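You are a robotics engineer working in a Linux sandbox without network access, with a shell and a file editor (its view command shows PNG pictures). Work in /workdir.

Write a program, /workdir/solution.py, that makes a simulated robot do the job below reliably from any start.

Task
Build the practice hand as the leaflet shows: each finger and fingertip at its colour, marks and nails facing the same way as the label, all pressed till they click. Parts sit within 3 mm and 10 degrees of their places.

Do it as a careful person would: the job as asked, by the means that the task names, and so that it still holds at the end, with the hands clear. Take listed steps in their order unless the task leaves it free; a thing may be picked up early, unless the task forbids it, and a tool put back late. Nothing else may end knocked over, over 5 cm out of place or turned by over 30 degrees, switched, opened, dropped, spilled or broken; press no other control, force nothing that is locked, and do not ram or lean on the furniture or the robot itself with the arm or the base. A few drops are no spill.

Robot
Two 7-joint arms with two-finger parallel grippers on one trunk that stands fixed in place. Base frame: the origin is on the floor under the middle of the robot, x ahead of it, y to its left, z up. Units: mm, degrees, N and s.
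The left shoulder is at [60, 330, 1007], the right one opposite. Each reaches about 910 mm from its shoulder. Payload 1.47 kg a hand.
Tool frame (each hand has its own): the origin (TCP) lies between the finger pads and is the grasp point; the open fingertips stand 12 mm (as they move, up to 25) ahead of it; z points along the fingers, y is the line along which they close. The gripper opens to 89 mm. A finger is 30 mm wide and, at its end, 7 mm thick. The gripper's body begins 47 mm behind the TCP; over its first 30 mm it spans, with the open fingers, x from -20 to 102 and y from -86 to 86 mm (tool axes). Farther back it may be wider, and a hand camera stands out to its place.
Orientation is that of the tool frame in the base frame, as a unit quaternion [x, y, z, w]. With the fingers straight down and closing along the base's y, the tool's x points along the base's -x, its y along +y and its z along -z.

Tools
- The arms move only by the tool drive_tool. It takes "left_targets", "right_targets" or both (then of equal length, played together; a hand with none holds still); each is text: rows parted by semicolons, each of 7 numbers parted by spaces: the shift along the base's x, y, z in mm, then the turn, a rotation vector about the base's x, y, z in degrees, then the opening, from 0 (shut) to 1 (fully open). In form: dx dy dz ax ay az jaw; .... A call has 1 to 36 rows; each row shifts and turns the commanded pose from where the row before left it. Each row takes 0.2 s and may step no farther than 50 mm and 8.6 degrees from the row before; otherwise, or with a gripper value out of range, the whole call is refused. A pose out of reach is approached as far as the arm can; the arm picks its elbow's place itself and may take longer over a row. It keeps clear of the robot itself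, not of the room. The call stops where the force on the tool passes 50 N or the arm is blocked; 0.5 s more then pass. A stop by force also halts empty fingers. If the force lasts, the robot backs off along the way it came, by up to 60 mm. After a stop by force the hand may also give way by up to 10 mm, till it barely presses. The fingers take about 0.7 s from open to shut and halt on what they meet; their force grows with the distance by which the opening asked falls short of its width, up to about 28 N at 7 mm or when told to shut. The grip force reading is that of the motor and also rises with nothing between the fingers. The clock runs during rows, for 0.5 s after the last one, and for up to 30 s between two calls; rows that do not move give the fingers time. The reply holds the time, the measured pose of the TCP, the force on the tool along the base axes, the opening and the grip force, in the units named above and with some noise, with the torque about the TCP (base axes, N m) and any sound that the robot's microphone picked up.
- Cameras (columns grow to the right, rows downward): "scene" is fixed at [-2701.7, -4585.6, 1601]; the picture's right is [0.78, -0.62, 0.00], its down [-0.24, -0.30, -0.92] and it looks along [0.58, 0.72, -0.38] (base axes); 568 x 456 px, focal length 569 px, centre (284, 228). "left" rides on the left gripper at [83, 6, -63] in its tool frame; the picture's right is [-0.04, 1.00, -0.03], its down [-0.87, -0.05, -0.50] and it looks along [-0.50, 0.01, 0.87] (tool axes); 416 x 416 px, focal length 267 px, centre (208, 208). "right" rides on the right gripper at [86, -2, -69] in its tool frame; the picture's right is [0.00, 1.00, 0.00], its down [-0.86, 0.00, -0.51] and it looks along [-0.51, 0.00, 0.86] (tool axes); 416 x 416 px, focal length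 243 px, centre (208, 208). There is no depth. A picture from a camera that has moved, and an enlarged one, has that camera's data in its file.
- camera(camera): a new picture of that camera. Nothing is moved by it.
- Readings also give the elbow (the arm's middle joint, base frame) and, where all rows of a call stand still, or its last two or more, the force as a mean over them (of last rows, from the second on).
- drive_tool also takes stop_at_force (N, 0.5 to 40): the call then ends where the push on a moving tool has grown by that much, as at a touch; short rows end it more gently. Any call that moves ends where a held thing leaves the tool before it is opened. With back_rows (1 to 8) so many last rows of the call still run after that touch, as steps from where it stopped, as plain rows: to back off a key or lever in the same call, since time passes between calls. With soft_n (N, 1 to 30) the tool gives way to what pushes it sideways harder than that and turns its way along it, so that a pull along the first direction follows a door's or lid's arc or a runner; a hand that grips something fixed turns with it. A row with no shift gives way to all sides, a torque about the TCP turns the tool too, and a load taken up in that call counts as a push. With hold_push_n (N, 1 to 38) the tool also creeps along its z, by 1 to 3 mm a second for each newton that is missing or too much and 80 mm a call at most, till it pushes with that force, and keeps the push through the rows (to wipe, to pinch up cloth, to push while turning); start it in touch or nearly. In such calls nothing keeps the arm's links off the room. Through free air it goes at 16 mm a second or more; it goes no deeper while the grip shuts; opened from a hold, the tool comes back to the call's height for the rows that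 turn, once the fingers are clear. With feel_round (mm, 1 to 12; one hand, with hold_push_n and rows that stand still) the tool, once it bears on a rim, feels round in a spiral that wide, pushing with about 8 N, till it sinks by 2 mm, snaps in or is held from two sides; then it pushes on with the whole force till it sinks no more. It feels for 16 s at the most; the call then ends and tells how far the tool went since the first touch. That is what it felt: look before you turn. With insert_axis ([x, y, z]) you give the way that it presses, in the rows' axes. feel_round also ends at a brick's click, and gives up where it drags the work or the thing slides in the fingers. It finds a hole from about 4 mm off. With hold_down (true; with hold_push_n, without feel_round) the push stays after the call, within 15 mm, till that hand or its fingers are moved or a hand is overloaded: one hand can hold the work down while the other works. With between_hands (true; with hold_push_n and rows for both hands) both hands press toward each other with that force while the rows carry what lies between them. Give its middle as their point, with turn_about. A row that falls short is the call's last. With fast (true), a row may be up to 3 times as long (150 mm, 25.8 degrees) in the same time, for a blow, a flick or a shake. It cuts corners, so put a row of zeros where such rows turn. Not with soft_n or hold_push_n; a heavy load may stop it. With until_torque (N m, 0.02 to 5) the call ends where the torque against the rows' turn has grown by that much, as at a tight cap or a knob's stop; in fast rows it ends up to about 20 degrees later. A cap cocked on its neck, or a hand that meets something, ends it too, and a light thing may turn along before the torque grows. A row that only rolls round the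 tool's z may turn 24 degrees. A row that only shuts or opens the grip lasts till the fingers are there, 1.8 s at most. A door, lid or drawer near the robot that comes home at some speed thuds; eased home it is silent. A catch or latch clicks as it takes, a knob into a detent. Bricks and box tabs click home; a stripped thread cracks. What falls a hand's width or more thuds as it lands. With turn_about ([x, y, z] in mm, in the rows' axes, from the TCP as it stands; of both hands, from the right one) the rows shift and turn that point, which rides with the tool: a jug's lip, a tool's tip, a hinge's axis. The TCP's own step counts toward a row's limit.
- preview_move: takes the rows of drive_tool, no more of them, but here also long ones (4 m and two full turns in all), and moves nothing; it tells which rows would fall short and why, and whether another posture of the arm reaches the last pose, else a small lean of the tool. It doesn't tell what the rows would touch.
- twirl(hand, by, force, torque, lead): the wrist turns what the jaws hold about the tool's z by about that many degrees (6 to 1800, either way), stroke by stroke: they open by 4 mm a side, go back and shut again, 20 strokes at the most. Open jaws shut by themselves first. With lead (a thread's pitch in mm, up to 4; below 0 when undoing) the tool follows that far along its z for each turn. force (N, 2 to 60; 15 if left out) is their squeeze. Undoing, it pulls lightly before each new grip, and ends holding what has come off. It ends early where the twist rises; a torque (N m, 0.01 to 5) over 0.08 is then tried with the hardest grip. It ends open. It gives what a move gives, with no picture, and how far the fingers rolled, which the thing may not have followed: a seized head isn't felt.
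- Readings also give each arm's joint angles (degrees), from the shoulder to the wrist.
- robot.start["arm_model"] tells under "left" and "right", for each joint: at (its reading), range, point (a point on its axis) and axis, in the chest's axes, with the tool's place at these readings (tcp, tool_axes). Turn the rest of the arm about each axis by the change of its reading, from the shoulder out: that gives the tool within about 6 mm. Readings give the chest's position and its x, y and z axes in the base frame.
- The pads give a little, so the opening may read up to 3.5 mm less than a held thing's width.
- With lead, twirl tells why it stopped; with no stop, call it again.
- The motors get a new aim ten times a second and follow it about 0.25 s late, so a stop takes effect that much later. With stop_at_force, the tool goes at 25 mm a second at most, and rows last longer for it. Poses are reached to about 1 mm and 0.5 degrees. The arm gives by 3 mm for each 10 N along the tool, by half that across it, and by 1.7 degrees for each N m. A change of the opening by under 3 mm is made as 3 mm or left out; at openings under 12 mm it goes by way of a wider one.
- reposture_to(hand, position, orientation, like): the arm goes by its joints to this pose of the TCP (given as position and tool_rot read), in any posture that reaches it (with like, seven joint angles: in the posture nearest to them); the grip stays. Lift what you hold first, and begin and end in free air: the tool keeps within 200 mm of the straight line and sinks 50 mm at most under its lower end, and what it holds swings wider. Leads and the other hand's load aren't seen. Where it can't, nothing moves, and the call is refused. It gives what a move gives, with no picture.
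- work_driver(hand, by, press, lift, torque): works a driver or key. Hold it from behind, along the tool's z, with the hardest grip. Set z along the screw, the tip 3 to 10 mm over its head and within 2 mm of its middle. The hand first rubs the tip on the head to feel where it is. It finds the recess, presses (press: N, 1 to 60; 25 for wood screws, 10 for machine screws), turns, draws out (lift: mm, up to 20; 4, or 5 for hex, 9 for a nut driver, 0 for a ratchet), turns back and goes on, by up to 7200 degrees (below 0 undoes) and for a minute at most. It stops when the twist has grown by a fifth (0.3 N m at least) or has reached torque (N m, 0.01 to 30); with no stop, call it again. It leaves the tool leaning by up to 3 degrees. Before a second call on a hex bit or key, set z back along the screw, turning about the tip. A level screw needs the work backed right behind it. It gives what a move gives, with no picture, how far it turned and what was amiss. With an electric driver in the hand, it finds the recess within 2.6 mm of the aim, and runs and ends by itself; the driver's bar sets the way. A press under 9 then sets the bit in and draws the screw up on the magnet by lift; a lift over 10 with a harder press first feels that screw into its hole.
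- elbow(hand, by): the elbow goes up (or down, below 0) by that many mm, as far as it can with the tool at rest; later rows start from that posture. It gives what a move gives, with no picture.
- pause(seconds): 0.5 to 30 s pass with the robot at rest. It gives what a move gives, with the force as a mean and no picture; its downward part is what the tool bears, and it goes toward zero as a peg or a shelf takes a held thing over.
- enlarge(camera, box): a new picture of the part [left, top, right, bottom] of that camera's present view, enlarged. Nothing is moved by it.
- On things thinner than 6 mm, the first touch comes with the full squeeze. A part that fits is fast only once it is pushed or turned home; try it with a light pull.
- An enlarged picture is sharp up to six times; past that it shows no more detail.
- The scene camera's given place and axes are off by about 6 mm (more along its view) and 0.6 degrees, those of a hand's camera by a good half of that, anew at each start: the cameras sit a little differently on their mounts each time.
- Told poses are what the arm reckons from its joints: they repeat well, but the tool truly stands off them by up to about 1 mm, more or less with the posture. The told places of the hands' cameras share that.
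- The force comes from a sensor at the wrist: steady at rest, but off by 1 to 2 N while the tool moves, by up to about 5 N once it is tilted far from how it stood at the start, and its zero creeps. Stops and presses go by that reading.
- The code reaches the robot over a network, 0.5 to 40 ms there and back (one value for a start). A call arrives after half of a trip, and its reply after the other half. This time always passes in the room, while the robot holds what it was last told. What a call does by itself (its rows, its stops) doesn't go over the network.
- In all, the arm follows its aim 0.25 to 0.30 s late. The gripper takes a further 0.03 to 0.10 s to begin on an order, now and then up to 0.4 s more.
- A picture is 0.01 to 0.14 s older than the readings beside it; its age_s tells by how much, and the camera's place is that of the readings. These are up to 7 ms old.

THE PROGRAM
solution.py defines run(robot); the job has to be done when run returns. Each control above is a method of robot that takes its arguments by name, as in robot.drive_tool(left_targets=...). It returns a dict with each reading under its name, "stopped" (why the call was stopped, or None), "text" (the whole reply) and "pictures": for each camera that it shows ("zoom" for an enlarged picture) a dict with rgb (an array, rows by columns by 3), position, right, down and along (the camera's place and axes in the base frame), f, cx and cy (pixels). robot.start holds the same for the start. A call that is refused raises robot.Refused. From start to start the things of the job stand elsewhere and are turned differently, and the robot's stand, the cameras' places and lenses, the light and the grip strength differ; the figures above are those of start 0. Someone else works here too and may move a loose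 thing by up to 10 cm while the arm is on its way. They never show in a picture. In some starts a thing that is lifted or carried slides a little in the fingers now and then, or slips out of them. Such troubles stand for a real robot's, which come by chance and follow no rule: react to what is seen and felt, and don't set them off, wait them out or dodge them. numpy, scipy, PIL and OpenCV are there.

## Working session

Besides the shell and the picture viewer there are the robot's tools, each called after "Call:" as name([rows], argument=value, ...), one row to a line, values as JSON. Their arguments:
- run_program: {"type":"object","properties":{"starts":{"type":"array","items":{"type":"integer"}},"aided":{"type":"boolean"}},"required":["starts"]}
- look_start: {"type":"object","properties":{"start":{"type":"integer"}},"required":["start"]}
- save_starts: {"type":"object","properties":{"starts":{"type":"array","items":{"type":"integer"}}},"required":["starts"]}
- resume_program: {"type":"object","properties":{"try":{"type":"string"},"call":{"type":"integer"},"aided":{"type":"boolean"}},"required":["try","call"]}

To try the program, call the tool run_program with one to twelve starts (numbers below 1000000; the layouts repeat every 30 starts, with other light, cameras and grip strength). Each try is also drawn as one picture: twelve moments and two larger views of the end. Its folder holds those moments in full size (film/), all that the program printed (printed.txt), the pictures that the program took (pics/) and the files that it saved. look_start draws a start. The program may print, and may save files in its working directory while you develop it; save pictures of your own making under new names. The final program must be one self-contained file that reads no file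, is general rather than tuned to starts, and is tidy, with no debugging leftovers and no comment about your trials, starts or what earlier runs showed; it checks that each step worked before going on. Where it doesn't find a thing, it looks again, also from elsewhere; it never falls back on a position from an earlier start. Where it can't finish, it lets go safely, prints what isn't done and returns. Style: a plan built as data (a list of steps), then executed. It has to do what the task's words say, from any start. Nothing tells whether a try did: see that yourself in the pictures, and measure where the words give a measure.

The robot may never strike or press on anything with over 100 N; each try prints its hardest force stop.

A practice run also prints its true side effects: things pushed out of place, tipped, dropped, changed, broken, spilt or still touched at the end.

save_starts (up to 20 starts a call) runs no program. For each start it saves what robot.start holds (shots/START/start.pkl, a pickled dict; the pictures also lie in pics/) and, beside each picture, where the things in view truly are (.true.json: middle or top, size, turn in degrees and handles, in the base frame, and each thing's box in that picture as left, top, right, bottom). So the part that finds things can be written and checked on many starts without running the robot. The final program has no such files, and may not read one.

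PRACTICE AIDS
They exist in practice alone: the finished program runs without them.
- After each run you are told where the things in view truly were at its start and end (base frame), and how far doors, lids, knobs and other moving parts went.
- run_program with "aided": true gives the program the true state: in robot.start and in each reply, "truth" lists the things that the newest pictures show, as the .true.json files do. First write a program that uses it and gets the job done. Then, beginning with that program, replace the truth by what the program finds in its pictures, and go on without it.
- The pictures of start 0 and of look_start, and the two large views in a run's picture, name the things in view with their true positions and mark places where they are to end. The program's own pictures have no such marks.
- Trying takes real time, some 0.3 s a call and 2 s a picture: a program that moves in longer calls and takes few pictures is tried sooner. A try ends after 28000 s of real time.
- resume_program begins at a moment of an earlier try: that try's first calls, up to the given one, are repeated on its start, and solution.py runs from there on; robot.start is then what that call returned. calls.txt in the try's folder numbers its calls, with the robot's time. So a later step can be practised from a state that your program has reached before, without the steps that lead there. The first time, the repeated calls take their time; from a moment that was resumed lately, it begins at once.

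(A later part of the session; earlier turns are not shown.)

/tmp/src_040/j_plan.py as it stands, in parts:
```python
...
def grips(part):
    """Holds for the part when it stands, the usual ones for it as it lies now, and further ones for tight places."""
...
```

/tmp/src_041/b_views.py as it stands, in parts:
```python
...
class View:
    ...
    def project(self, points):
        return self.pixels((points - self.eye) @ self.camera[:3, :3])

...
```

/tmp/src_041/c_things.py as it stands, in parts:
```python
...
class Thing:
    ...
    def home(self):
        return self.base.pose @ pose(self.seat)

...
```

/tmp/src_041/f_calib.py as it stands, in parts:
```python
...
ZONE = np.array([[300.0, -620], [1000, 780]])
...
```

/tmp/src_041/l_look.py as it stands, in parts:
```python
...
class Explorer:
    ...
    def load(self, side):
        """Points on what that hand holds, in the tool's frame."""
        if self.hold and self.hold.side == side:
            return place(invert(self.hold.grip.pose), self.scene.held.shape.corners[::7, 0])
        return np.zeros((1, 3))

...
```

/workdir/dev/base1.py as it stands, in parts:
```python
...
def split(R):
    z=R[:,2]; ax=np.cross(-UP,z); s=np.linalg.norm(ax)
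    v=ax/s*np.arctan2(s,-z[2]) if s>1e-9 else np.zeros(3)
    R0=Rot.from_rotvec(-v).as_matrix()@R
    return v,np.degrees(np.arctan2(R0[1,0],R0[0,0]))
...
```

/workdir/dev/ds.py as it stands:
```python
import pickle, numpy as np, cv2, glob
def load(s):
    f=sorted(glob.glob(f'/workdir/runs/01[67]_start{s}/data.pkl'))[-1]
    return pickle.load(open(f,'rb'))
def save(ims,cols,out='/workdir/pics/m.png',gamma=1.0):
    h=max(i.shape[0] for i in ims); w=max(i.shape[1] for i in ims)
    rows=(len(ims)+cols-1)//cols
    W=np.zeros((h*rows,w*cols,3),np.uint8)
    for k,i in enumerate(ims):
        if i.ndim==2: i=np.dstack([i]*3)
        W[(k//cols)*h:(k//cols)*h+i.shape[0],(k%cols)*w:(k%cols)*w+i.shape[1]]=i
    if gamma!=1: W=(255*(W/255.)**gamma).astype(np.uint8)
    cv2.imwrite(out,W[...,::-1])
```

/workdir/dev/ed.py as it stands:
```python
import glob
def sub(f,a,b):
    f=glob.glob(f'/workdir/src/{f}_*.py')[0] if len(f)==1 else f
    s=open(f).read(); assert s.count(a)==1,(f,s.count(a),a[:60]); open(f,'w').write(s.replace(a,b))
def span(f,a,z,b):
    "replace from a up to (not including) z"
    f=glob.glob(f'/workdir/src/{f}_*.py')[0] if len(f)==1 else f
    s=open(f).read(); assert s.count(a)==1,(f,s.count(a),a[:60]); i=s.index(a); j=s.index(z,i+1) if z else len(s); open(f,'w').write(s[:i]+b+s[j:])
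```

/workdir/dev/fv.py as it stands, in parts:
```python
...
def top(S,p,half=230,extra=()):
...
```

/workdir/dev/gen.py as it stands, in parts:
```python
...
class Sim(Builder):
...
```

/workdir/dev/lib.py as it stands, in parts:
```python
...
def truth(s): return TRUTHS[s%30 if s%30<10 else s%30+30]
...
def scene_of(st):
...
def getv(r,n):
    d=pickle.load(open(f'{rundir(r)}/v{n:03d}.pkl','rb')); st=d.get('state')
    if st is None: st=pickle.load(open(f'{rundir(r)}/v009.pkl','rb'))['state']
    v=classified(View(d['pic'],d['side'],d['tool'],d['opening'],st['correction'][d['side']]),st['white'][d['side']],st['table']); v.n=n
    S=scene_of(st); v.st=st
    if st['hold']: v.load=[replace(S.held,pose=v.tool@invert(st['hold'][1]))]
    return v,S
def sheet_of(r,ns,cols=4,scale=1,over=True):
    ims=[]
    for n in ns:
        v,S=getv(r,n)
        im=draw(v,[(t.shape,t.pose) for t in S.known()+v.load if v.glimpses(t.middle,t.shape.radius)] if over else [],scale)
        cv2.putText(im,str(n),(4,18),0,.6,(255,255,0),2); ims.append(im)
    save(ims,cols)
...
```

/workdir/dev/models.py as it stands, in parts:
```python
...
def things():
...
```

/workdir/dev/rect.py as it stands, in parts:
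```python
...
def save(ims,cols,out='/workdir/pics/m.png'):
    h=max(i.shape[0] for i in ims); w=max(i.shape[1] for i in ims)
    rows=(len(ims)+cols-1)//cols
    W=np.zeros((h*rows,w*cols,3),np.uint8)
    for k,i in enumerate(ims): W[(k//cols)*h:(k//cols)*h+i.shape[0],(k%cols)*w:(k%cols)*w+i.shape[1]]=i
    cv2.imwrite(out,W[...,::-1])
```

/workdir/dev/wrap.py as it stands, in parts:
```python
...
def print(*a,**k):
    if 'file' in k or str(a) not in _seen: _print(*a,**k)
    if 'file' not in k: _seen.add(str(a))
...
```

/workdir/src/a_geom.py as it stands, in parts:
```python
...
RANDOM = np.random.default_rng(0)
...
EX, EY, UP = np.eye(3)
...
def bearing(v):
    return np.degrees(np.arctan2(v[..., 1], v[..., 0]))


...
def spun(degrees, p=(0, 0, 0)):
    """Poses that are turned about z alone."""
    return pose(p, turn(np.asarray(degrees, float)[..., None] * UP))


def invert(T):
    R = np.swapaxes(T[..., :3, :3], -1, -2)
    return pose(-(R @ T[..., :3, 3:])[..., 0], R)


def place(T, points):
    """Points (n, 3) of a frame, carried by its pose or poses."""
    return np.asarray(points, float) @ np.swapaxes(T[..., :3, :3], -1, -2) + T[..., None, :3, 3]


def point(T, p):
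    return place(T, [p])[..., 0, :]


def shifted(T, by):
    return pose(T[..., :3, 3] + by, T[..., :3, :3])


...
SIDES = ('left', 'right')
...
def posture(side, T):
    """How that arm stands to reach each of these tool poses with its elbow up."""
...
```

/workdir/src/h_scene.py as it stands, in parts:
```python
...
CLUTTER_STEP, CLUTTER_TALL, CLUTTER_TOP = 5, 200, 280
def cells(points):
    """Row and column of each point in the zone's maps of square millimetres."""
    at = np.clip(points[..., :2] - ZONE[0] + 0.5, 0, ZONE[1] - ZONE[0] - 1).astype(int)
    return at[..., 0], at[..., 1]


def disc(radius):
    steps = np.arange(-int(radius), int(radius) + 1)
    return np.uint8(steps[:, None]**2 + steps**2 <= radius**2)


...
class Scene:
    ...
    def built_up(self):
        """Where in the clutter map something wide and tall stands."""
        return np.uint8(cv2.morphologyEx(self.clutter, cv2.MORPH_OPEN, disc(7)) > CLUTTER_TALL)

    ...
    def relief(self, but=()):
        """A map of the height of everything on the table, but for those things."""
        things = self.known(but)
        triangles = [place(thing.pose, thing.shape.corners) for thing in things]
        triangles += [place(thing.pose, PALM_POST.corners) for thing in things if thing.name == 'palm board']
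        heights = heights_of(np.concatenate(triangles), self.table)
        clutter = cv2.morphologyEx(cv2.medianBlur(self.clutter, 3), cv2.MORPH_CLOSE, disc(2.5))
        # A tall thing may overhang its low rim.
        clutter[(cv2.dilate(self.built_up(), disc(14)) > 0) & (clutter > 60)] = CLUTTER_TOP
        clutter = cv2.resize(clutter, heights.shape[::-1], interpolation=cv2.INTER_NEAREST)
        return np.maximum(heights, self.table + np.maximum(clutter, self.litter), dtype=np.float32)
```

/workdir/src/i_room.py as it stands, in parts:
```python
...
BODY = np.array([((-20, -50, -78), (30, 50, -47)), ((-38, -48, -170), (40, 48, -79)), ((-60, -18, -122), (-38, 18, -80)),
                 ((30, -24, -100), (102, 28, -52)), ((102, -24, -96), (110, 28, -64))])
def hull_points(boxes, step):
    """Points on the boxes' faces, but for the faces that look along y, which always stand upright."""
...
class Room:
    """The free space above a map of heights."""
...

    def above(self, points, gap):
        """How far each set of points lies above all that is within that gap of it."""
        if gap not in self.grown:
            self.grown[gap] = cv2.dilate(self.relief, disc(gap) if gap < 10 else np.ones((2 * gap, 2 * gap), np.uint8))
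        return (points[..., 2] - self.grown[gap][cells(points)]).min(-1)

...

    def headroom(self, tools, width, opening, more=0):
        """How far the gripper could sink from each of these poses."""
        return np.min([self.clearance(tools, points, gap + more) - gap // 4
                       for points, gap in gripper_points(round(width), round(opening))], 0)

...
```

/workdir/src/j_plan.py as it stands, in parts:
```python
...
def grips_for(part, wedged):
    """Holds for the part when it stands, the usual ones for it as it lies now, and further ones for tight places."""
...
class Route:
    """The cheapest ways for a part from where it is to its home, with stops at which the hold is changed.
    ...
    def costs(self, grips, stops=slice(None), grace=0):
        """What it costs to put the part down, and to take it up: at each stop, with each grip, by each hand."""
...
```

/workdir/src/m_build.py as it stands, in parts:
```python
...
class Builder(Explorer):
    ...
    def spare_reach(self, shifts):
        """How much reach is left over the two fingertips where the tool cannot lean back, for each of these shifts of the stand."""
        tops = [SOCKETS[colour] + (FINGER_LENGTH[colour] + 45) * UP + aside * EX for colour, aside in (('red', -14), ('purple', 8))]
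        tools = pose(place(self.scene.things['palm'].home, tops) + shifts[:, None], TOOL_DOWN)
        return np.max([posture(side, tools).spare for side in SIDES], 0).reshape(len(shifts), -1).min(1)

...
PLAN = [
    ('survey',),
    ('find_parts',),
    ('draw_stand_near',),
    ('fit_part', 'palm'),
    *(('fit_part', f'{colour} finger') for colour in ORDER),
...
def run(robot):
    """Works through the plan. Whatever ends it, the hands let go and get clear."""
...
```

View /workdir/pics/m.png

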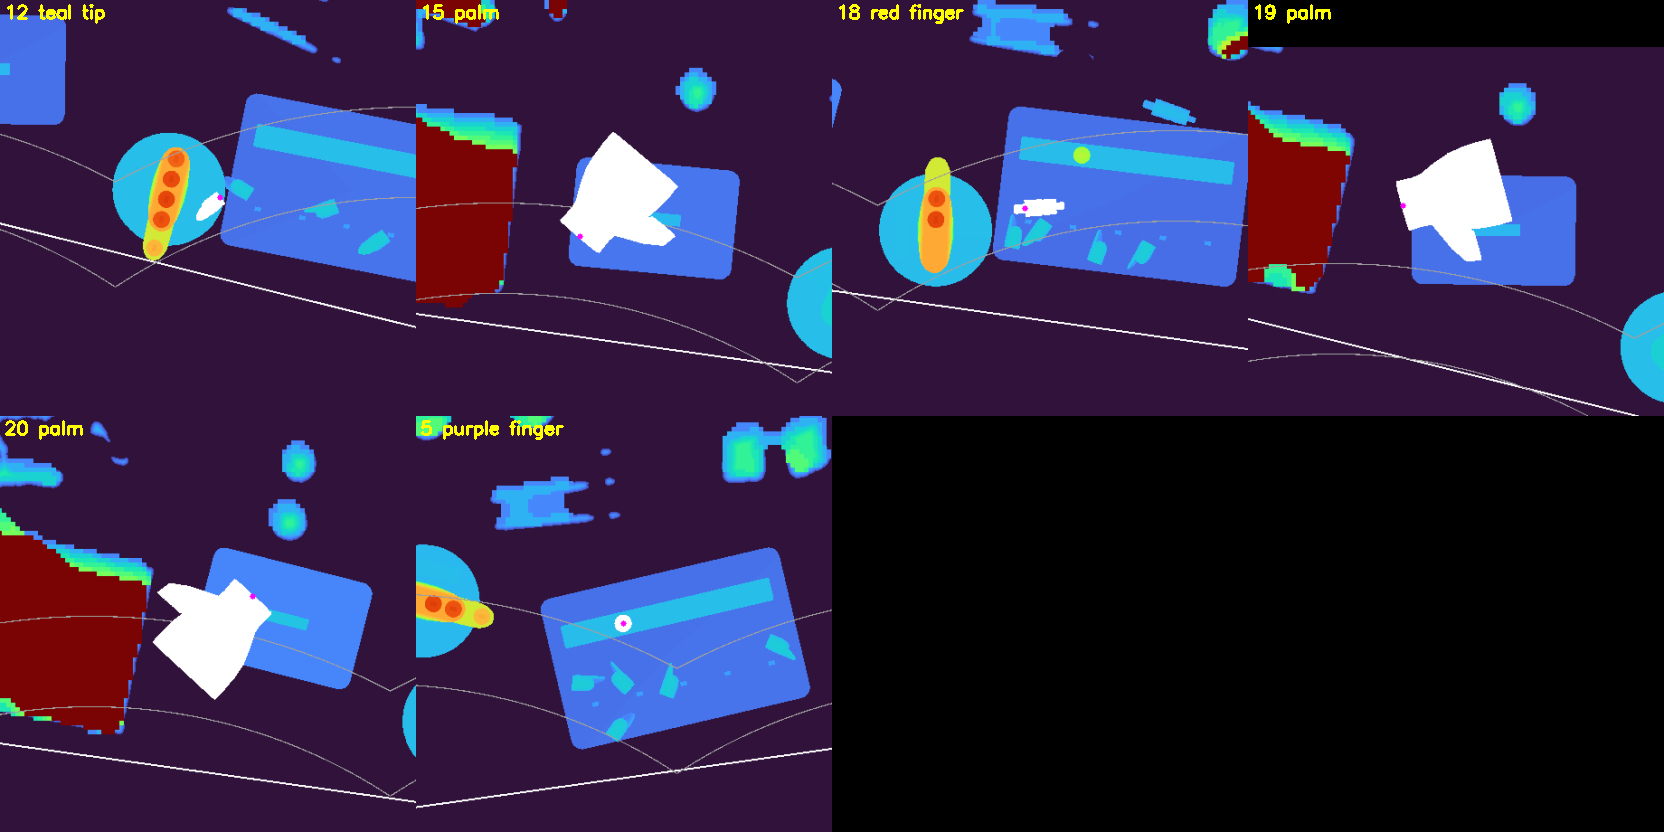

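```bash
cd /workdir && export OMP_NUM_THREADS=1; python3 - <<'E'
import json,glob,numpy as np
for s in list(range(30)):
    T={}
    for k in (s,s+30,s+60):
        for f in glob.glob(f'shots/{k}/pics/*.true.json')+glob.glob(f'shots/{k}/*.true.json'):
            d=json.load(open(f)); d=d if isinstance(d,list) else d.get('things',d)
            for t in d:
                if isinstance(t,dict) and 'name' in t: T.setdefault(t['name'],t)
        if T: break
    def g(n):
        t=T.get(n); return None if not t else ([int(v) for v in t.get('centre',t.get('top',[0,0,0]))],int(t.get('yaw',t.get('turn',0))),t.get('tilt'))
    if s==0: print(T.get('practice hand leaflet'))
    print(s,g('practice hand leaflet'),g('plastic palm'),g('practice hand stand'),g('pink parts board'))
E
cat > /tmp/t.py <<'E'
exec(open('/workdir/dev/lib.py').read())
sheet_of('049_start52',[1,2,3,4],over=False)
E
python3 /tmp/t.py
```

```text
None
0 None ([687, 431, 779], -30, 94) ([629, 219, 780], 90, 0) ([636, -71, 766], -88, 0)
1 None ([572, 364, 784], -26, 94) ([607, 75, 785], -157, 0) ([594, -172, 771], -85, 0)
2 None ([665, 180, 831], 109, 0) ([635, 9, 792], -111, 0) ([644, -205, 779], -93, 0)
3 None ([656, 244, 786], -128, 94) ([614, -6, 786], 80, 0) ([593, -249, 773], -108, 0)
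4 None ([763, 304, 785], -152, 91) ([541, 75, 791], 48, 0) ([538, -172, 777], -119, 0)
5 None ([643, 391, 781], 110, 94) ([609, 174, 782], -156, 0) ([598, -152, 768], -104, 0)
6 None ([625, 392, 781], -133, 94) ([641, 114, 782], 87, 0) ([614, -107, 768], -94, 0)
7 None ([530, 466, 781], -148, 94) ([618, 196, 781], -68, 0) ([630, -30, 768], -79, 0)
8 None ([650, 353, 776], -20, 94) ([682, 114, 776], 84, 0) ([653, -154, 762], -75, 0)
9 None ([488, 408, 782], -41, 97) ([529, 186, 784], -31, 0) ([605, -33, 771], -97, 0)
10 None ([736, 368, 791], 15, 94) ([711, 71, 792], -80, 0) None
11 None ([527, 455, 812], 87, 0) ([514, 237, 773], -88, 0) ([583, -4, 760], -70, 0)
12 None ([544, 430, 776], -91, 94) ([640, 282, 777], -67, 0) ([654, 35, 763], -84, 0)
13 None ([722, 100, 817], 165, 0) ([652, -29, 778], -71, 0) ([592, -262, 764], -101, 0)
14 None ([749, 256, 790], -111, 94) ([698, 1, 790], -69, 0) ([612, -223, 777], -101, 0)
15 None ([644, 419, 789], -53, 94) ([695, 114, 789], 165, 0) ([658, -131, 776], -87, 0)
16 None ([635, 453, 791], 50, 94) ([681, 228, 792], -27, 0) ([660, 2, 778], -77, 0)
17 None ([697, 332, 774], -154, 94) ([592, 92, 774], 76, 0) ([662, -144, 761], -82, 0)
18 None ([632, 344, 791], 101, 94) ([647, 114, 792], -105, 0) ([590, -118, 778], -101, 0)
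19 None ([748, 227, 816], 167, 0) ([720, 101, 777], -83, 0) ([669, -116, 763], -89, 0)
20 None ([481, 566, 782], 39, 94) ([599, 315, 783], 15, 0) ([584, 97, 769], -89, 0)
21 None ([609, 248, 781], 64, 90) ([612, 41, 784], -82, 0) ([653, -201, 770], -88, 0)
22 None ([729, 217, 791], 60, 94) ([679, -3, 792], 144, 0) ([657, -241, 778], -97, 0)
23 None ([579, 471, 790], 155, 94) ([709, 214, 791], 160, 0) ([671, -21, 777], -99, 0)
24 None ([568, 365, 780], 107, 94) ([615, 125, 781], -99, 0) ([645, -134, 767], -83, 0)
25 None ([660, 175, 814], -164, 0) ([639, -20, 775], 177, 0) ([619, -261, 762], -97, 0)
26 None ([491, 510, 780], 79, 94) ([593, 259, 780], 53, 0) ([622, 44, 767], -72, 0)
27 None ([727, 150, 785], 180, 94) ([680, 11, 786], -118, 0) ([602, -206, 772], -85, 0)
28 None ([719, 117, 829], -14, 0) ([666, -2, 790], -43, 0) None
29 None ([559, 412, 782], 39, 94) ([544, 158, 782], 104, 0) None
```

View /workdir/pics/m.png

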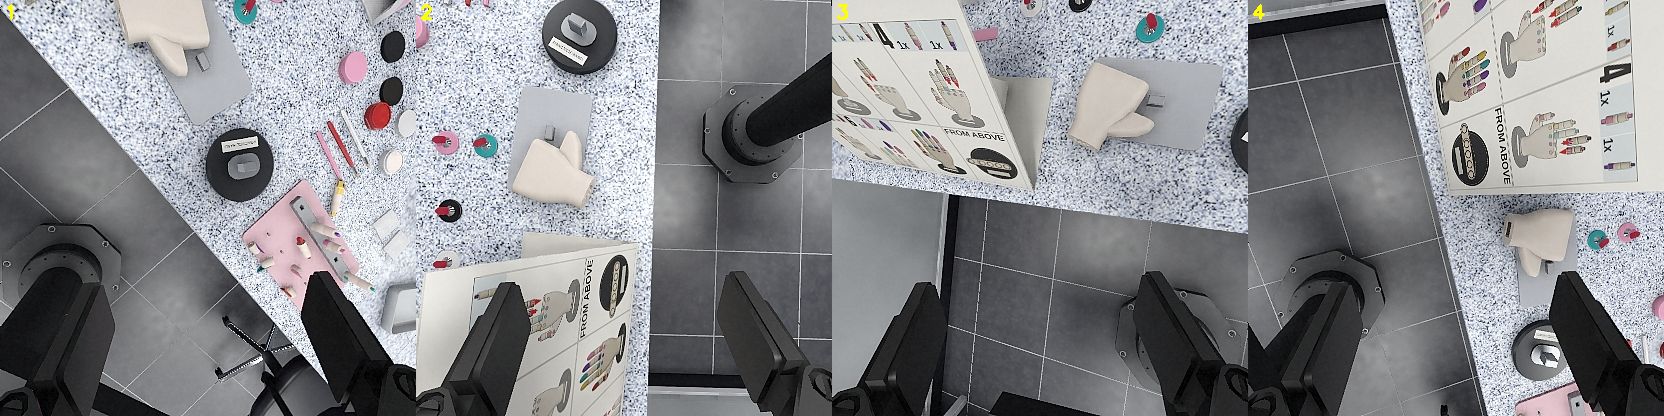

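```bash
cd /workdir && export OMP_NUM_THREADS=1; cat > /tmp/t.py <<'E'
exec(open('/workdir/dev/fv.py').read().split("if __name__=='__main__':")[0])
for k in list(TRUTHS)[:20]:
    t=TRUTHS[k].get('practice hand leaflet'); b=TRUTHS[k].get('grey parts board')
    print(k,t and {a:t[a] for a in t if a in('centre','size','yaw','tilt','foot_top_z')}, b and b['centre'])
ims=[]
for r in ('049_start52','049_start58','049_start59','049_start50'):
    st=pickle.load(open(f'runs/{r}/s_palm.pkl','rb')); S=scene_of(st); p=S.things['palm']
    for n in range(1,5):
        t=pickle.load(open(f'runs/{r}/v00{n}.pkl','rb'))['truth'].get('practice hand leaflet')
        if t: print(r,t); break
    ims.append(top(S,p,300))
    h=cv2.resize(S.clutter,None,fx=5,fy=5,interpolation=cv2.INTER_NEAREST); S.relief=lambda: h+S.table
    ims.append(top(S,p,300))
save(ims,4)
E
python3 /tmp/t.py
```

```text
0 None [625.0, 433.0, 766.0]
1 {'centre': [580.0, 650.0, 894.0], 'size': [420.0, 193.0, 265.0], 'yaw': -90.0, 'tilt': 0, 'foot_top_z': [762.0, 1027.0]} [619.0, 306.0, 771.0]
2 {'centre': [689.0, 573.0, 902.0], 'size': [420.0, 193.0, 265.0], 'yaw': -90.0, 'tilt': 0, 'foot_top_z': [769.0, 1034.0]} [691.0, 202.0, 778.0]
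3 {'centre': [751.0, 557.0, 896.0], 'size': [420.0, 193.0, 265.0], 'yaw': -98.0, 'tilt': 0, 'foot_top_z': [763.0, 1029.0]} [669.0, 173.0, 772.0]
4 {'centre': [746.0, 622.0, 900.0], 'size': [420.0, 193.0, 265.0], 'yaw': -103.0, 'tilt': 0, 'foot_top_z': [768.0, 1033.0]} [644.0, 306.0, 777.0]
5 None [625.0, 358.0, 768.0]
6 None [631.0, 311.0, 768.0]
7 None [556.0, 407.0, 767.0]
8 {'centre': [629.0, 670.0, 886.0], 'size': [420.0, 193.0, 265.0], 'yaw': -85.0, 'tilt': 0, 'foot_top_z': [753.0, 1018.0]} [662.0, 291.0, 762.0]
9 None [575.0, 389.0, 770.0]
40 None [711.0, 326.0, 778.0]
41 None [562.0, 474.0, 759.0]
42 {'centre': [606.0, 848.0, 886.0], 'size': [420.0, 193.0, 265.0], 'yaw': -84.0, 'tilt': 0, 'foot_top_z': [754.0, 1019.0]} [587.0, 471.0, 763.0]
43 {'centre': [820.0, 516.0, 887.0], 'size': [420.0, 193.0, 265.0], 'yaw': -99.0, 'tilt': 0, 'foot_top_z': [755.0, 1020.0]} [731.0, 157.0, 764.0]
44 {'centre': [808.0, 563.0, 900.0], 'size': [420.0, 193.0, 265.0], 'yaw': -103.0, 'tilt': 0, 'foot_top_z': [767.0, 1033.0]} [746.0, 187.0, 776.0]
45 {'centre': [686.0, 696.0, 899.0], 'size': [420.0, 193.0, 265.0], 'yaw': -97.0, 'tilt': 0, 'foot_top_z': [766.0, 1032.0]} [690.0, 359.0, 775.0]
46 None [623.0, 420.0, 778.0]
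47 {'centre': [641.0, 684.0, 884.0], 'size': [420.0, 193.0, 265.0], 'yaw': -87.0, 'tilt': 0, 'foot_top_z': [751.0, 1017.0]} [674.0, 280.0, 760.0]
48 None [666.0, 324.0, 778.0]
49 {'centre': [739.0, 687.0, 886.0], 'size': [420.0, 193.0, 265.0], 'yaw': -98.0, 'tilt': 0, 'foot_top_z': [754.0, 1019.0]} [691.0, 280.0, 763.0]
049_start52 {'name': 'practice hand leaflet', 'centre': [752.0, 534.0, 901.0], 'size': [420.0, 193.0, 265.0], 'yaw': -101.0, 'tilt': 0, 'foot_top_z': [769.0, 1034.0]}
049_start58 {'name': 'practice hand leaflet', 'centre': [777.0, 545.0, 900.0], 'size': [420.0, 193.0, 265.0], 'yaw': -96.0, 'tilt': 0, 'foot_top_z': [767.0, 1032.0]}
```

View /workdir/pics/m.png

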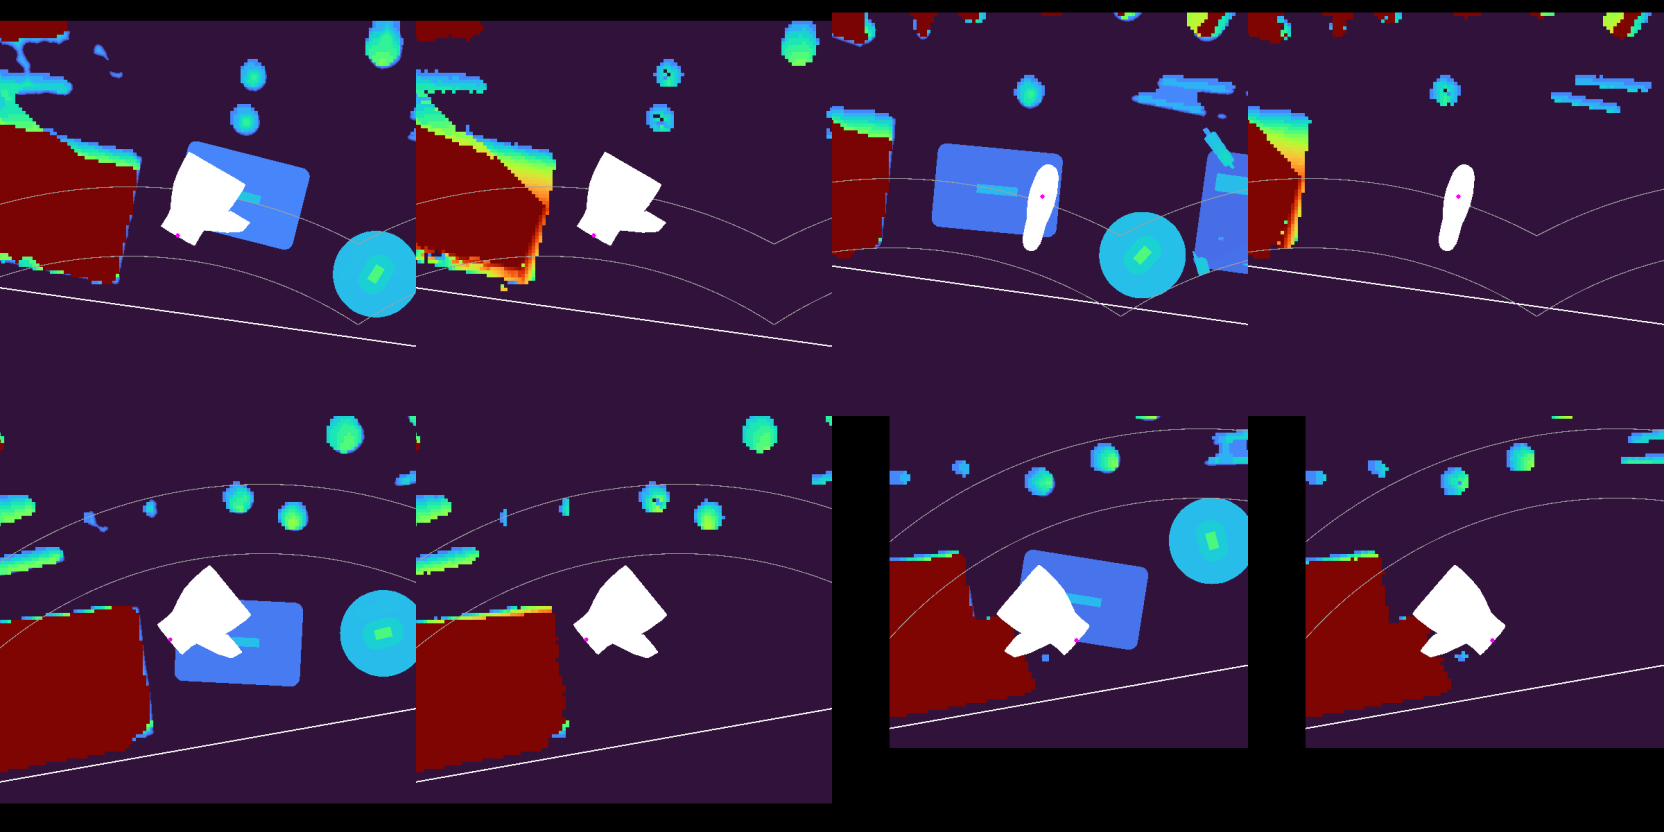

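```bash
cd /workdir && export OMP_NUM_THREADS=1; cat > /tmp/t.py <<'E'
exec(open('/workdir/dev/lib.py').read())
out={}
for f in sorted(glob.glob('runs/0[34]*/s_palm.pkl')):
    r=f.split('/')[1]; k=int(r.split('start')[1])%30
    st=pickle.load(open(f,'rb')); t=None
    for n in range(1,30):
        try: t=pickle.load(open(f'runs/{r}/v{n:03d}.pkl','rb')).get('truth',{}).get('practice hand leaflet')
        except Exception: pass
        if t: break
    if not t and k<20: t=truth(k).get('practice hand leaflet')
    if not t: continue
    a,b,c=st['inland']; L=spun(t['yaw'],t['centre']); P=place(L,[(210,-96.5,0),(0,-96.5,0)])
    i=a+(P[:,0]-ZONE[0][0])*(b-a)/100+(P[:,1]-ZONE[0][1])*(c-a)/100
    B=st['things']['palm board'][0]
    out.setdefault(k,[]).append((tuple(int(v) for v in i),None if B is None else int(point(invert(L),B[:3,3])[0]-210)))
for k in sorted(out): print(k,out[k][:6])
E
python3 /tmp/t.py
```

```text
1 [((48, 48), 133), ((48, 48), 134), ((48, 48), 134), ((48, 48), 134), ((48, 48), 134)]
2 [((54, 47), 160), ((55, 48), 161), ((56, 48), 160), ((52, 41), 161)]
3 [((42, 31), 180), ((42, 31), 180), ((41, 30), 179), ((41, 30), 180)]
4 [((52, 49), 121), ((52, 49), 121), ((52, 49), 121), ((52, 49), 121), ((51, 47), 121)]
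5 [((41, 34), 161), ((42, 34), 162), ((42, 35), 161), ((41, 34), 163)]
6 [((64, 60), 170), ((64, 60), 170), ((58, 51), 169)]
7 [((32, 40), 160), ((32, 40), 160), ((32, 40), 160)]
8 [((49, 34), 171), ((49, 34), 171), ((51, 36), 170), ((49, 34), 171), ((49, 34), 170)]
9 [((49, 52), 172), ((51, 54), 172)]
10 [((34, 42), 132), ((34, 42), 132), ((34, 41), 131), ((36, 44), 132)]
11 [((37, 33), None)]
12 [((71, 64), 162), ((71, 64), 162), ((69, 62), 162), ((71, 63), 161)]
13 [((66, 48), 158), ((67, 49), 158), ((65, 46), 158)]
14 [((38, 35), 170), ((33, 26), 169), ((35, 31), 170), ((36, 32), 170), ((33, 25), 170), ((36, 32), 170)]
15 [((22, 43), 125), ((20, 42), 124), ((22, 44), 123), ((21, 43), 124), ((21, 43), 125), ((22, 44), 123)]
16 [((64, 64), 146), ((65, 65), 145), ((65, 65), 147), ((65, 65), 146), ((65, 65), 146), ((66, 66), 147)]
17 [((65, 54), 193), ((60, 49), 194), ((65, 54), 193), ((65, 54), 194), ((60, 49), 193), ((65, 54), 194)]
18 [((64, 53), 173)]
19 [((16, 16), 200), ((17, 17), 200), ((17, 17), 200), ((24, 28), 199), ((24, 28), 199), ((25, 29), 199)]
20 [((42, 42), 159)]
22 [((26, 37), 148)]
28 [((34, 27), 158)]
```

```bash
cd /workdir && export OMP_NUM_THREADS=1; cat > /tmp/t.py <<'E'
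exec(open('/workdir/dev/lib.py').read())
ims=[]
for r,c,y,z in (('049_start52',(752,534),-101,769),('049_start58',(777,545),-96,767)):
  for n in (2,3):
    v,S=getv(r,n); L=spun(y,(*c,z)); im=v.rgb.copy()
    for d,col in ((138,(255,0,0)),(96,(0,0,255))):
        P=place(L,[(210,-96.5,0),(210,-96.5+d,265),(0,-96.5+d,265)]); cv2.polylines(im,[v.project(P).astype(np.int32)],False,col,1)
    P=place(L,[(0,-96.5,0),(210,-96.5,0),(210,96.5,0)]); cv2.polylines(im,[v.project(P).astype(np.int32)],False,(0,200,0),1)
    ims.append(im)
save(ims,4)
E
python3 /tmp/t.py
```

```text
(no output)
```

View /workdir/pics/m.png

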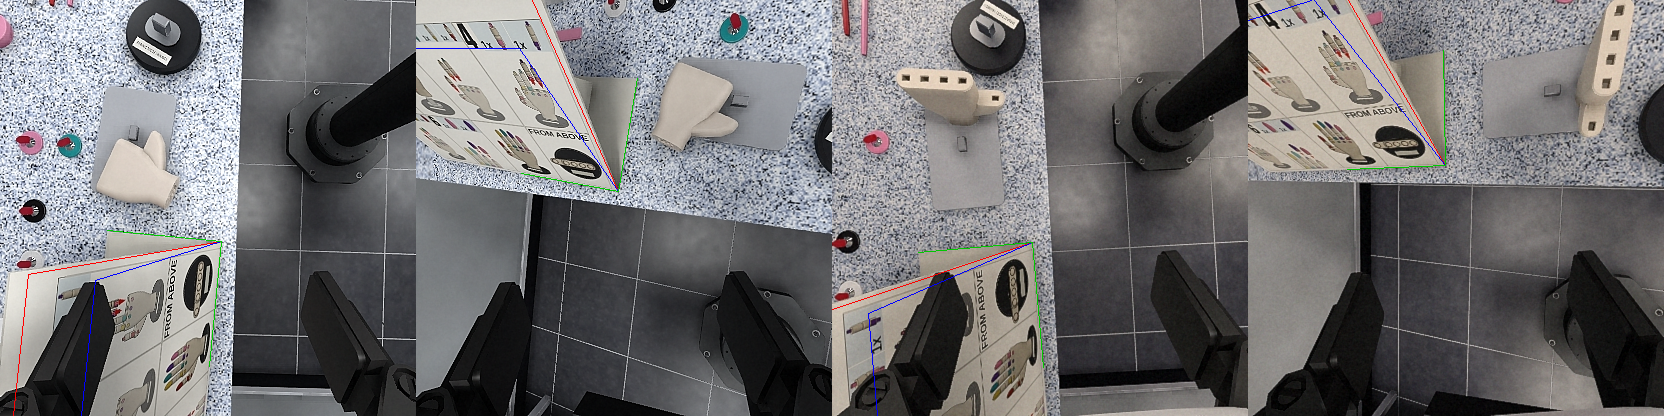

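```bash
cd /workdir && export OMP_NUM_THREADS=1; python3 - <<'E'
exec(open('dev/ed.py').read())
sub('h','''        # A tall thing may overhang its low rim.
        clutter[(cv2.dilate(self.built_up(), disc(14)) > 0) & (clutter > 60)] = CLUTTER_TOP
''','''        # The leaflet leans back from the table's edge, and overhangs what is seen behind it.
        tall = (cv2.dilate(self.built_up(), disc(14)) > 0) & (clutter > 60)
        clutter[tall] = np.clip(20 + 1.8 * self.inland[cells(self.grid[tall])], 60, CLUTTER_TOP)
''')
E
python3 dev/fv.py 12 15 18 19 20 5; (python3 dev/gen.py "[12,18]" &  python3 dev/gen.py "[13,19]"; wait); cat > /tmp/t.py <<'E'
exec(open('/workdir/dev/fv.py').read().split("if __name__=='__main__':")[0])
import cProfile,pstats
for n in (12,15,18):
    S,d,name=pickle.load(open(f'/tmp/fail_{n}.pkl','rb')); p=S.things[name]
    print([len(g) for g in grips_for(p,False)])
    cProfile.run('Route(S,p)','/tmp/prof'); st=pstats.Stats('/tmp/prof')
    print(n,[(k[2],round(v[3],2)) for k,v in sorted(st.stats.items(),key=lambda kv:-kv[1][3])[2:16]])
E
python3 /tmp/t.py
```

```text
12 teal tip [ 649.15 -102.44  774.86] reach 632.0 drawn [-33.13 -13.52   0.  ] take 0 home 108 rest 119 158
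15 palm [755.05 191.65 788.46] reach 709.0 drawn [0. 0. 0.] take 3 home 25 rest 8 15
18 red finger [ 675.08 -178.57  783.54] reach 633.0 drawn [-13.86  -8.     0.  ] take 7 home 0 rest 1 98
19 palm [822.24 197.78 787.51] reach 774.0 drawn [-30.07 -10.94   0.  ] take 0 home 26 rest 12 13
20 palm [752.16 201.91 790.58] reach 704.0 drawn [0. 0. 0.] take 0 home 24 rest 56 62
5 purple finger [727.1   59.46 812.68] reach 720.0 drawn [29.86 53.13  0.  ] take 86 home 0 rest 1 12
12 FAIL  78s ['push stand [-30 -11]', 'push stand [-3 -3]', '<teal tip>', 'push red tip [32 -6]', '-', '-']
18 FAIL  14s ['push stand [-14  -8]', 'DROP yellow finger', 'DROP red finger', '<red finger>', '-', '-']
13 FAIL drawn 98s ['push stand [-14  -8]', 'DROP yellow tip', '<red tip>', 'push red tip [14  8]', 'push stand [34 28]', 'push stand [21 25]']
19 FAIL  73s ['push stand [-30 -11]', '<palm>', 'push palm [ 12 -10]', 'push palm [-5 28]', 'push palm [ 0 36]', 'push palm [28 -5]', 'push palm [24 -4]', 'push palm [ 0 20]', 'push palm [ 0 16]', '-']
[1392, 22, 1560]
12 [('__init__', 2.12), ('costs', 1.9), ('clearance', 1.48), ('<genexpr>', 1.47), ('headroom', 1.47), ('above', 1.18), ('cells', 0.84), ('best', 0.47), ('place', 0.43), ('_wrapfunc', 0.32), ('clip', 0.31), ("<method 'clip' of 'numpy.ndarray' objects>", 0.31), ('posture', 0.31), ('_clip', 0.31)]
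[20, 54, 0]
15 [('__init__', 0.27), ('costs', 0.19), ('above', 0.12), ('clearance', 0.12), ('<genexpr>', 0.11), ('headroom', 0.11), ('best', 0.06), ('<dilate>', 0.06), ('stopovers', 0.06), ('arm_headroom', 0.05), ('cells', 0.05), ('posture', 0.04), ('free_spots', 0.04), ('place', 0.03)]
[1536, 46, 2870]
18 [('__init__', 1.52), ('costs', 1.24), ('clearance', 0.96), ('<genexpr>', 0.94), ('headroom', 0.94), ('above', 0.76), ('best', 0.6), ('cells', 0.51), ('place', 0.3), ('posture', 0.21), ('_wrapfunc', 0.2), ('clip', 0.19), ("<method 'clip' of 'numpy.ndarray' objects>", 0.19), ('_clip', 0.19)]
```

```bash
cd /workdir && export OMP_NUM_THREADS=1; cat > /tmp/t.py <<'E'
exec(open('/workdir/dev/fv.py').read().split("if __name__=='__main__':")[0])
S,d,name=pickle.load(open('/tmp/fail_18.pkl','rb')); B=Sim(S,RANDOM); print(B.spare_reach(np.zeros((1,3))),S.table,S.things['stand'].middle)
# count home grips against stand yaw and place
for t in S.things.values():
    if t.round or t.kind=='board': t.pose=None if t.round else shifted(t.pose,[200,0,0]); t.fitted=False
S.clutter[:]=0; S.litter[:]=0
order=[s[1] for s in PLAN if s[0]=='fit_part']
G={}
for x in (640,660,680,700):
  for yaw in (0,45,90,135,180):
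    for n in order: S.things[n].pose=None; S.things[n].fitted=False
    S.things['stand'].pose=spun(yaw,(x,-40,S.table)); out=[]
    for n in order:
        p=S.things[n]; p.pose=p.home
        R=Route.__new__(Route); R.part,R.tried,R.room=p,(),Room(S.relief([p])); R.kinds,R.stops,R.drop=np.array(['home']),p.home[None],np.zeros(1)
        if n not in G: G[n]=grips_for(p,False)[0]
        out.append(int(np.isfinite(R.costs(G[n])[0]).sum())); p.fitted=True
    print(x,yaw,B.spare_reach(np.zeros((1,3))).round(),out)
E
python3 /tmp/t.py
```

```text
[-20.54] 768.5376849614444 [650.23 -64.07 791.72]
640 0 [11.] [26, 1632, 249, 252, 680, 42, 1122, 191, 257, 99, 11]
640 45 [10.] [21, 1484, 206, 237, 796, 37, 1086, 114, 241, 91, 7]
640 90 [18.] [28, 1405, 184, 149, 1340, 72, 1040, 126, 156, 281, 18]
640 135 [20.] [24, 1358, 109, 59, 1600, 93, 976, 84, 61, 292, 16]
640 180 [-21.] [26, 1324, 58, 0, 1618, 90, 924, 25, 0, 280, 24]
660 0 [-6.] [24, 1350, 245, 248, 416, 38, 1008, 177, 253, 83, 2]
660 45 [-7.] [15, 1330, 178, 228, 506, 31, 975, 118, 231, 73, 1]
660 90 [2.] [22, 1288, 162, 143, 1052, 62, 939, 116, 149, 145, 16]
660 135 [2.] [21, 1238, 79, 45, 1495, 81, 787, 28, 40, 276, 16]
660 180 [-39.] [24, 1146, 37, 0, 1523, 76, 671, 23, 0, 267, 24]
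680 0 [-23.] [20, 1187, 198, 232, 320, 26, 797, 137, 240, 69, 2]
680 45 [-24.] [13, 1194, 152, 203, 387, 21, 786, 100, 199, 48, 1]
680 90 [-14.] [20, 1030, 140, 139, 680, 44, 636, 98, 142, 121, 6]
680 135 [-16.] [18, 858, 29, 11, 1233, 71, 600, 12, 7, 224, 6]
680 180 [-57.] [20, 811, 31, 0, 1252, 76, 549, 13, 0, 216, 16]
700 0 [-40.] [16, 831, 190, 232, 240, 24, 626, 133, 240, 46, 0]
700 45 [-41.] [10, 816, 136, 171, 303, 22, 614, 92, 171, 36, 1]
700 90 [-31.] [14, 764, 86, 134, 565, 30, 526, 44, 131, 90, 2]
700 135 [-34.] [11, 708, 14, 8, 856, 55, 488, 0, 2, 146, 0]
700 180 [-75.] [16, 686, 16, 0, 1154, 60, 457, 6, 0, 210, 12]
```

```bash
cd /workdir && export OMP_NUM_THREADS=1; grep -n -A14 "^def finger_reach" src/*.py | cut -d- -f3- ; cat > /tmp/t.py <<'E'
exec(open('/workdir/dev/fv.py').read().split("if __name__=='__main__':")[0])
from collections import Counter
S,d,name=pickle.load(open('/tmp/fail_18.pkl','rb')); B=Sim(S,RANDOM)
for t in S.things.values():
    if t.round or t.kind=='board': t.pose=None if t.round else shifted(t.pose,[200,0,0]); t.fitted=False
S.clutter[:]=0; S.litter[:]=0
order=[s[1] for s in PLAN if s[0]=='fit_part']
for n in order: S.things[n].pose=None; S.things[n].fitted=False
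S.things['stand'].pose=spun(180,(660,-40,S.table))
for n in order:
    p=S.things[n]; p.pose=p.home; room=Room(S.relief([p])); p.fitted=True
    if n.split()[0] not in('red','purple'): continue
    H=np.array([g.pose for g in grips_for(p,False)[0]]); T=p.home@H
    ok=room.headroom(T,17,22)>.5
    lean=np.degrees(np.arccos(-H[:,2,2])).round().astype(int); to=(bearing(-H[:,:3,2]).round().astype(int))*(lean>0)
    sp=np.max([posture(s,shifted(T,22*UP)).spare for s in SIDES],0)
    print(n)
    for l in sorted(set(lean[ok])): print('  lean',l,[(int(t),int((m:=ok&(lean==l)&(to==t)).sum()),int(sp[m].max())) for t in sorted(set(to[ok&(lean==l)]))])
E
python3 /tmp/t.py
```

```text
src/c_shapes.py:77:def finger_reach(opening):
    """How far the gripper's finger tips stand ahead of the tool's origin."""
    return np.sqrt(57**2 - (opening / 2 - 8.2)**2) - 32


def finger_boxes(opening):
    """The gripper's fingers as boxes in the tool's frame, two of each: pads, their mounts, then the links."""
    tip, gap = finger_reach(opening), opening / 2 + 0.5
    boxes = [((-14.8, gap, tip - 38), (14.8, gap + 7.5, tip)), ((-8, gap + 7, tip - 60), (8, gap + 13.7, tip - 10)),
             ((-10, gap + 3, tip - 60), (10, gap + 17, tip - 31)), ((-10, gap + 4, -50), (10, gap + 30, tip - 44)),
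             ((-10, 14, -60), (10, 54 + 0.36 * opening, tip - 56))]
    return np.sort([np.multiply(box, (1, side, 1)) for box in boxes for side in (1, -1)], 1)


def boxes_shape(boxes):
red finger
  lean -9223372036854775808 [(0, 2, -28)]
  lean 0 [(0, 18, -25)]
  lean 10 [(-165, 4, -70), (-150, 2, -78), (-135, 3, -73), (135, 3, -43), (150, 2, -56), (165, 4, -60), (180, 5, -66)]
  lean 20 [(-165, 6, -117), (-150, 2, -112), (-135, 2, -88), (135, 2, -63), (150, 2, -86), (165, 6, -98), (180, 6, -111)]
  lean 32 [(-165, 6, -167), (-150, 2, -143), (-135, 2, -107), (135, 2, -86), (150, 2, -120), (165, 6, -141), (180, 6, -160)]
  lean 44 [(-165, 6, -203), (-150, 2, -171), (-135, 2, -124), (135, 2, -108), (150, 2, -152), (165, 6, -180), (180, 6, -205)]
  lean 56 [(-165, 6, -234), (-150, 4, -190), (-135, 2, -140), (135, 2, -127), (150, 4, -173), (165, 6, -213), (180, 8, -237)]
purple finger
  lean 0 [(0, 12, 29)]
  lean 10 [(0, 6, 72), (180, 6, -14)]
  lean 20 [(-165, 2, -63), (0, 4, 111), (165, 2, -43), (180, 4, -56)]
  lean 32 [(0, 4, 154), (180, 2, -101)]
  lean 44 [(-15, 2, 159), (0, 6, 182), (15, 2, 198), (180, 2, -141)]
  lean 56 [(-15, 2, 168), (0, 6, 190), (15, 2, 145), (180, 2, -174)]
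red tip
  lean -9223372036854775808 [(0, 2, -35)]
  lean 0 [(0, 18, -32)]
  lean 10 [(-165, 4, -76), (-150, 3, -78), (-135, 2, -79), (-120, 1, -65), (120, 1, -37), (135, 2, -50), (150, 3, -59), (165, 4, -66), (180, 5, -67)]
  lean 20 [(-165, 6, -123), (-150, 5, -113), (-135, 2, -94), (-120, 1, -68), (120, 2, -43), (135, 2, -69), (150, 6, -87), (165, 6, -104), (180, 9, -110)]
  lean 32 [(-165, 4, -172), (-150, 4, -143), (150, 4, -120), (165, 4, -147), (180, 8, -158)]
  lean 44 [(-165, 4, -207), (-150, 4, -169), (150, 4, -150), (165, 4, -185), (180, 8, -202)]
  lean 56 [(-165, 4, -237), (-150, 4, -191), (150, 4, -175), (165, 4, -216), (180, 8, -239)]
purple tip
  lean 0 [(0, 8, 18)]
  lean 10 [(0, 4, 61), (165, 2, -14)]
  lean 20 [(0, 2, 100)]
  lean 32 [(0, 2, 145)]/tmp/t.py:15: RuntimeWarning: invalid value encountered in arccos
  lean=np.degrees(np.arccos(-H[:,2,2])).round().astype(int); to=(bearing(-H[:,:3,2]).round().astype(int))*(lean>0)
/tmp/t.py:15: RuntimeWarning: invalid value encountered in cast
  lean=np.degrees(np.arccos(-H[:,2,2])).round().astype(int); to=(bearing(-H[:,:3,2]).round().astype(int))*(lean>0)
```

```bash
cd /workdir && export OMP_NUM_THREADS=1; grep -n "^ZONE" -A8 src/*.py | cut -c1-170; python3 - <<'E'
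exec(open('dev/ed.py').read())
span('i','    def above(self','    def headroom','''    def within(self, gap):
        """The map of the greatest height within that gap of each place."""
        if gap not in self.grown:
            self.grown[gap] = cv2.dilate(self.relief, disc(gap) if gap < 10 else np.ones((2 * gap, 2 * gap), np.uint8))
        return self.grown[gap]

    def above(self, points, gap):
        """How far each set of points lies above all that is within that gap of it."""
        return (points[..., 2] - self.within(gap)[cells(points)]).min(-1)

    def clearance(self, poses, points, gap):
        """The same for these points as they are carried by each of the poses."""
        rows = np.float32(shifted(poses.reshape(-1, 4, 4), np.append(-ZONE[0], 0))[:, :3].swapaxes(0, 1))
        points, least = np.float32(np.vstack([points.T, np.ones(len(points))])), []
        for batch in np.array_split(rows, poses.size // 1600 + 1, 1):
            x, y, z = batch @ points
            least.append((z - cv2.remap(self.within(gap), y, x, cv2.INTER_NEAREST, borderMode=cv2.BORDER_REPLICATE)).min(1))
        return np.concatenate(least).reshape(poses.shape[:-2])

''')
E
cat > /tmp/t.py <<'E'
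exec(open('/workdir/dev/fv.py').read().split("if __name__=='__main__':")[0])
import cProfile,pstats
for n in (12,15,18):
    S,d,name=pickle.load(open(f'/tmp/fail_{n}.pkl','rb')); p=S.things[name]
    cProfile.run('R=Route(S,p)','/tmp/prof'); st=pstats.Stats('/tmp/prof')
    print(n,[(k[2],round(v[3],2)) for k,v in sorted(st.stats.items(),key=lambda kv:-kv[1][3])[2:16]])
    T=R.stops[:,None]@np.array([g.pose for g in R.grips[:30]]); P=hull_points(BODY,14)
    print((abs(R.room.clearance(T,P,7)-R.room.above(place(T,P),7))>.01).mean(), R.room.clearance(T[0,0],P,7))
E
python3 /tmp/t.py
```

```text
src/f_calib.py:5:ZONE = np.array([[300.0, -620], [1000, 780]])
src/f_calib.py-6-
src/f_calib.py-7-
src/f_calib.py-8-def zone_grid(step, z):
src/f_calib.py-9-    xs, ys = (np.arange(*span, step) for span in ZONE.T)
src/f_calib.py-10-    return lattice(xs, ys, [z]).reshape(len(xs), len(ys), 3)
src/f_calib.py-11-
src/f_calib.py-12-
src/f_calib.py-13-def laid_flat(view, grid):
12 [('__init__', 0.85), ('costs', 0.6), ('posture', 0.34), ('arm_headroom', 0.23), ('<genexpr>', 0.21), ('best', 0.2), ('clearance', 0.16), ('<genexpr>', 0.15), ('headroom', 0.15), ("<method 'reduce' of 'numpy.ufunc' objects>", 0.15), ('grips_for', 0.12), ('norm', 0.11), ('norm', 0.11), ('clears_body', 0.1)]
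0.0 -152.45215
15 [('__init__', 0.21), ('costs', 0.12), ('best', 0.07), ('<dilate>', 0.06), ('within', 0.06), ('stopovers', 0.06), ('arm_headroom', 0.06), ('clearance', 0.04), ('posture', 0.04), ('free_spots', 0.04), ('above', 0.04), ('<genexpr>', 0.03), ('headroom', 0.03), ('<genexpr>', 0.03)]
0.0 45.86194
18 [('__init__', 0.66), ('costs', 0.39), ('best', 0.22), ('posture', 0.21), ('grips_for', 0.19), ('clears_body', 0.16), ('arm_headroom', 0.15), ('<genexpr>', 0.13), ('clearance', 0.11), ("<method 'reduce' of 'numpy.ufunc' objects>", 0.11), ('<genexpr>', 0.1), ('headroom', 0.1), ('norm', 0.07), ('norm', 0.07)]
0.0006802721088435374 -31.89392
```

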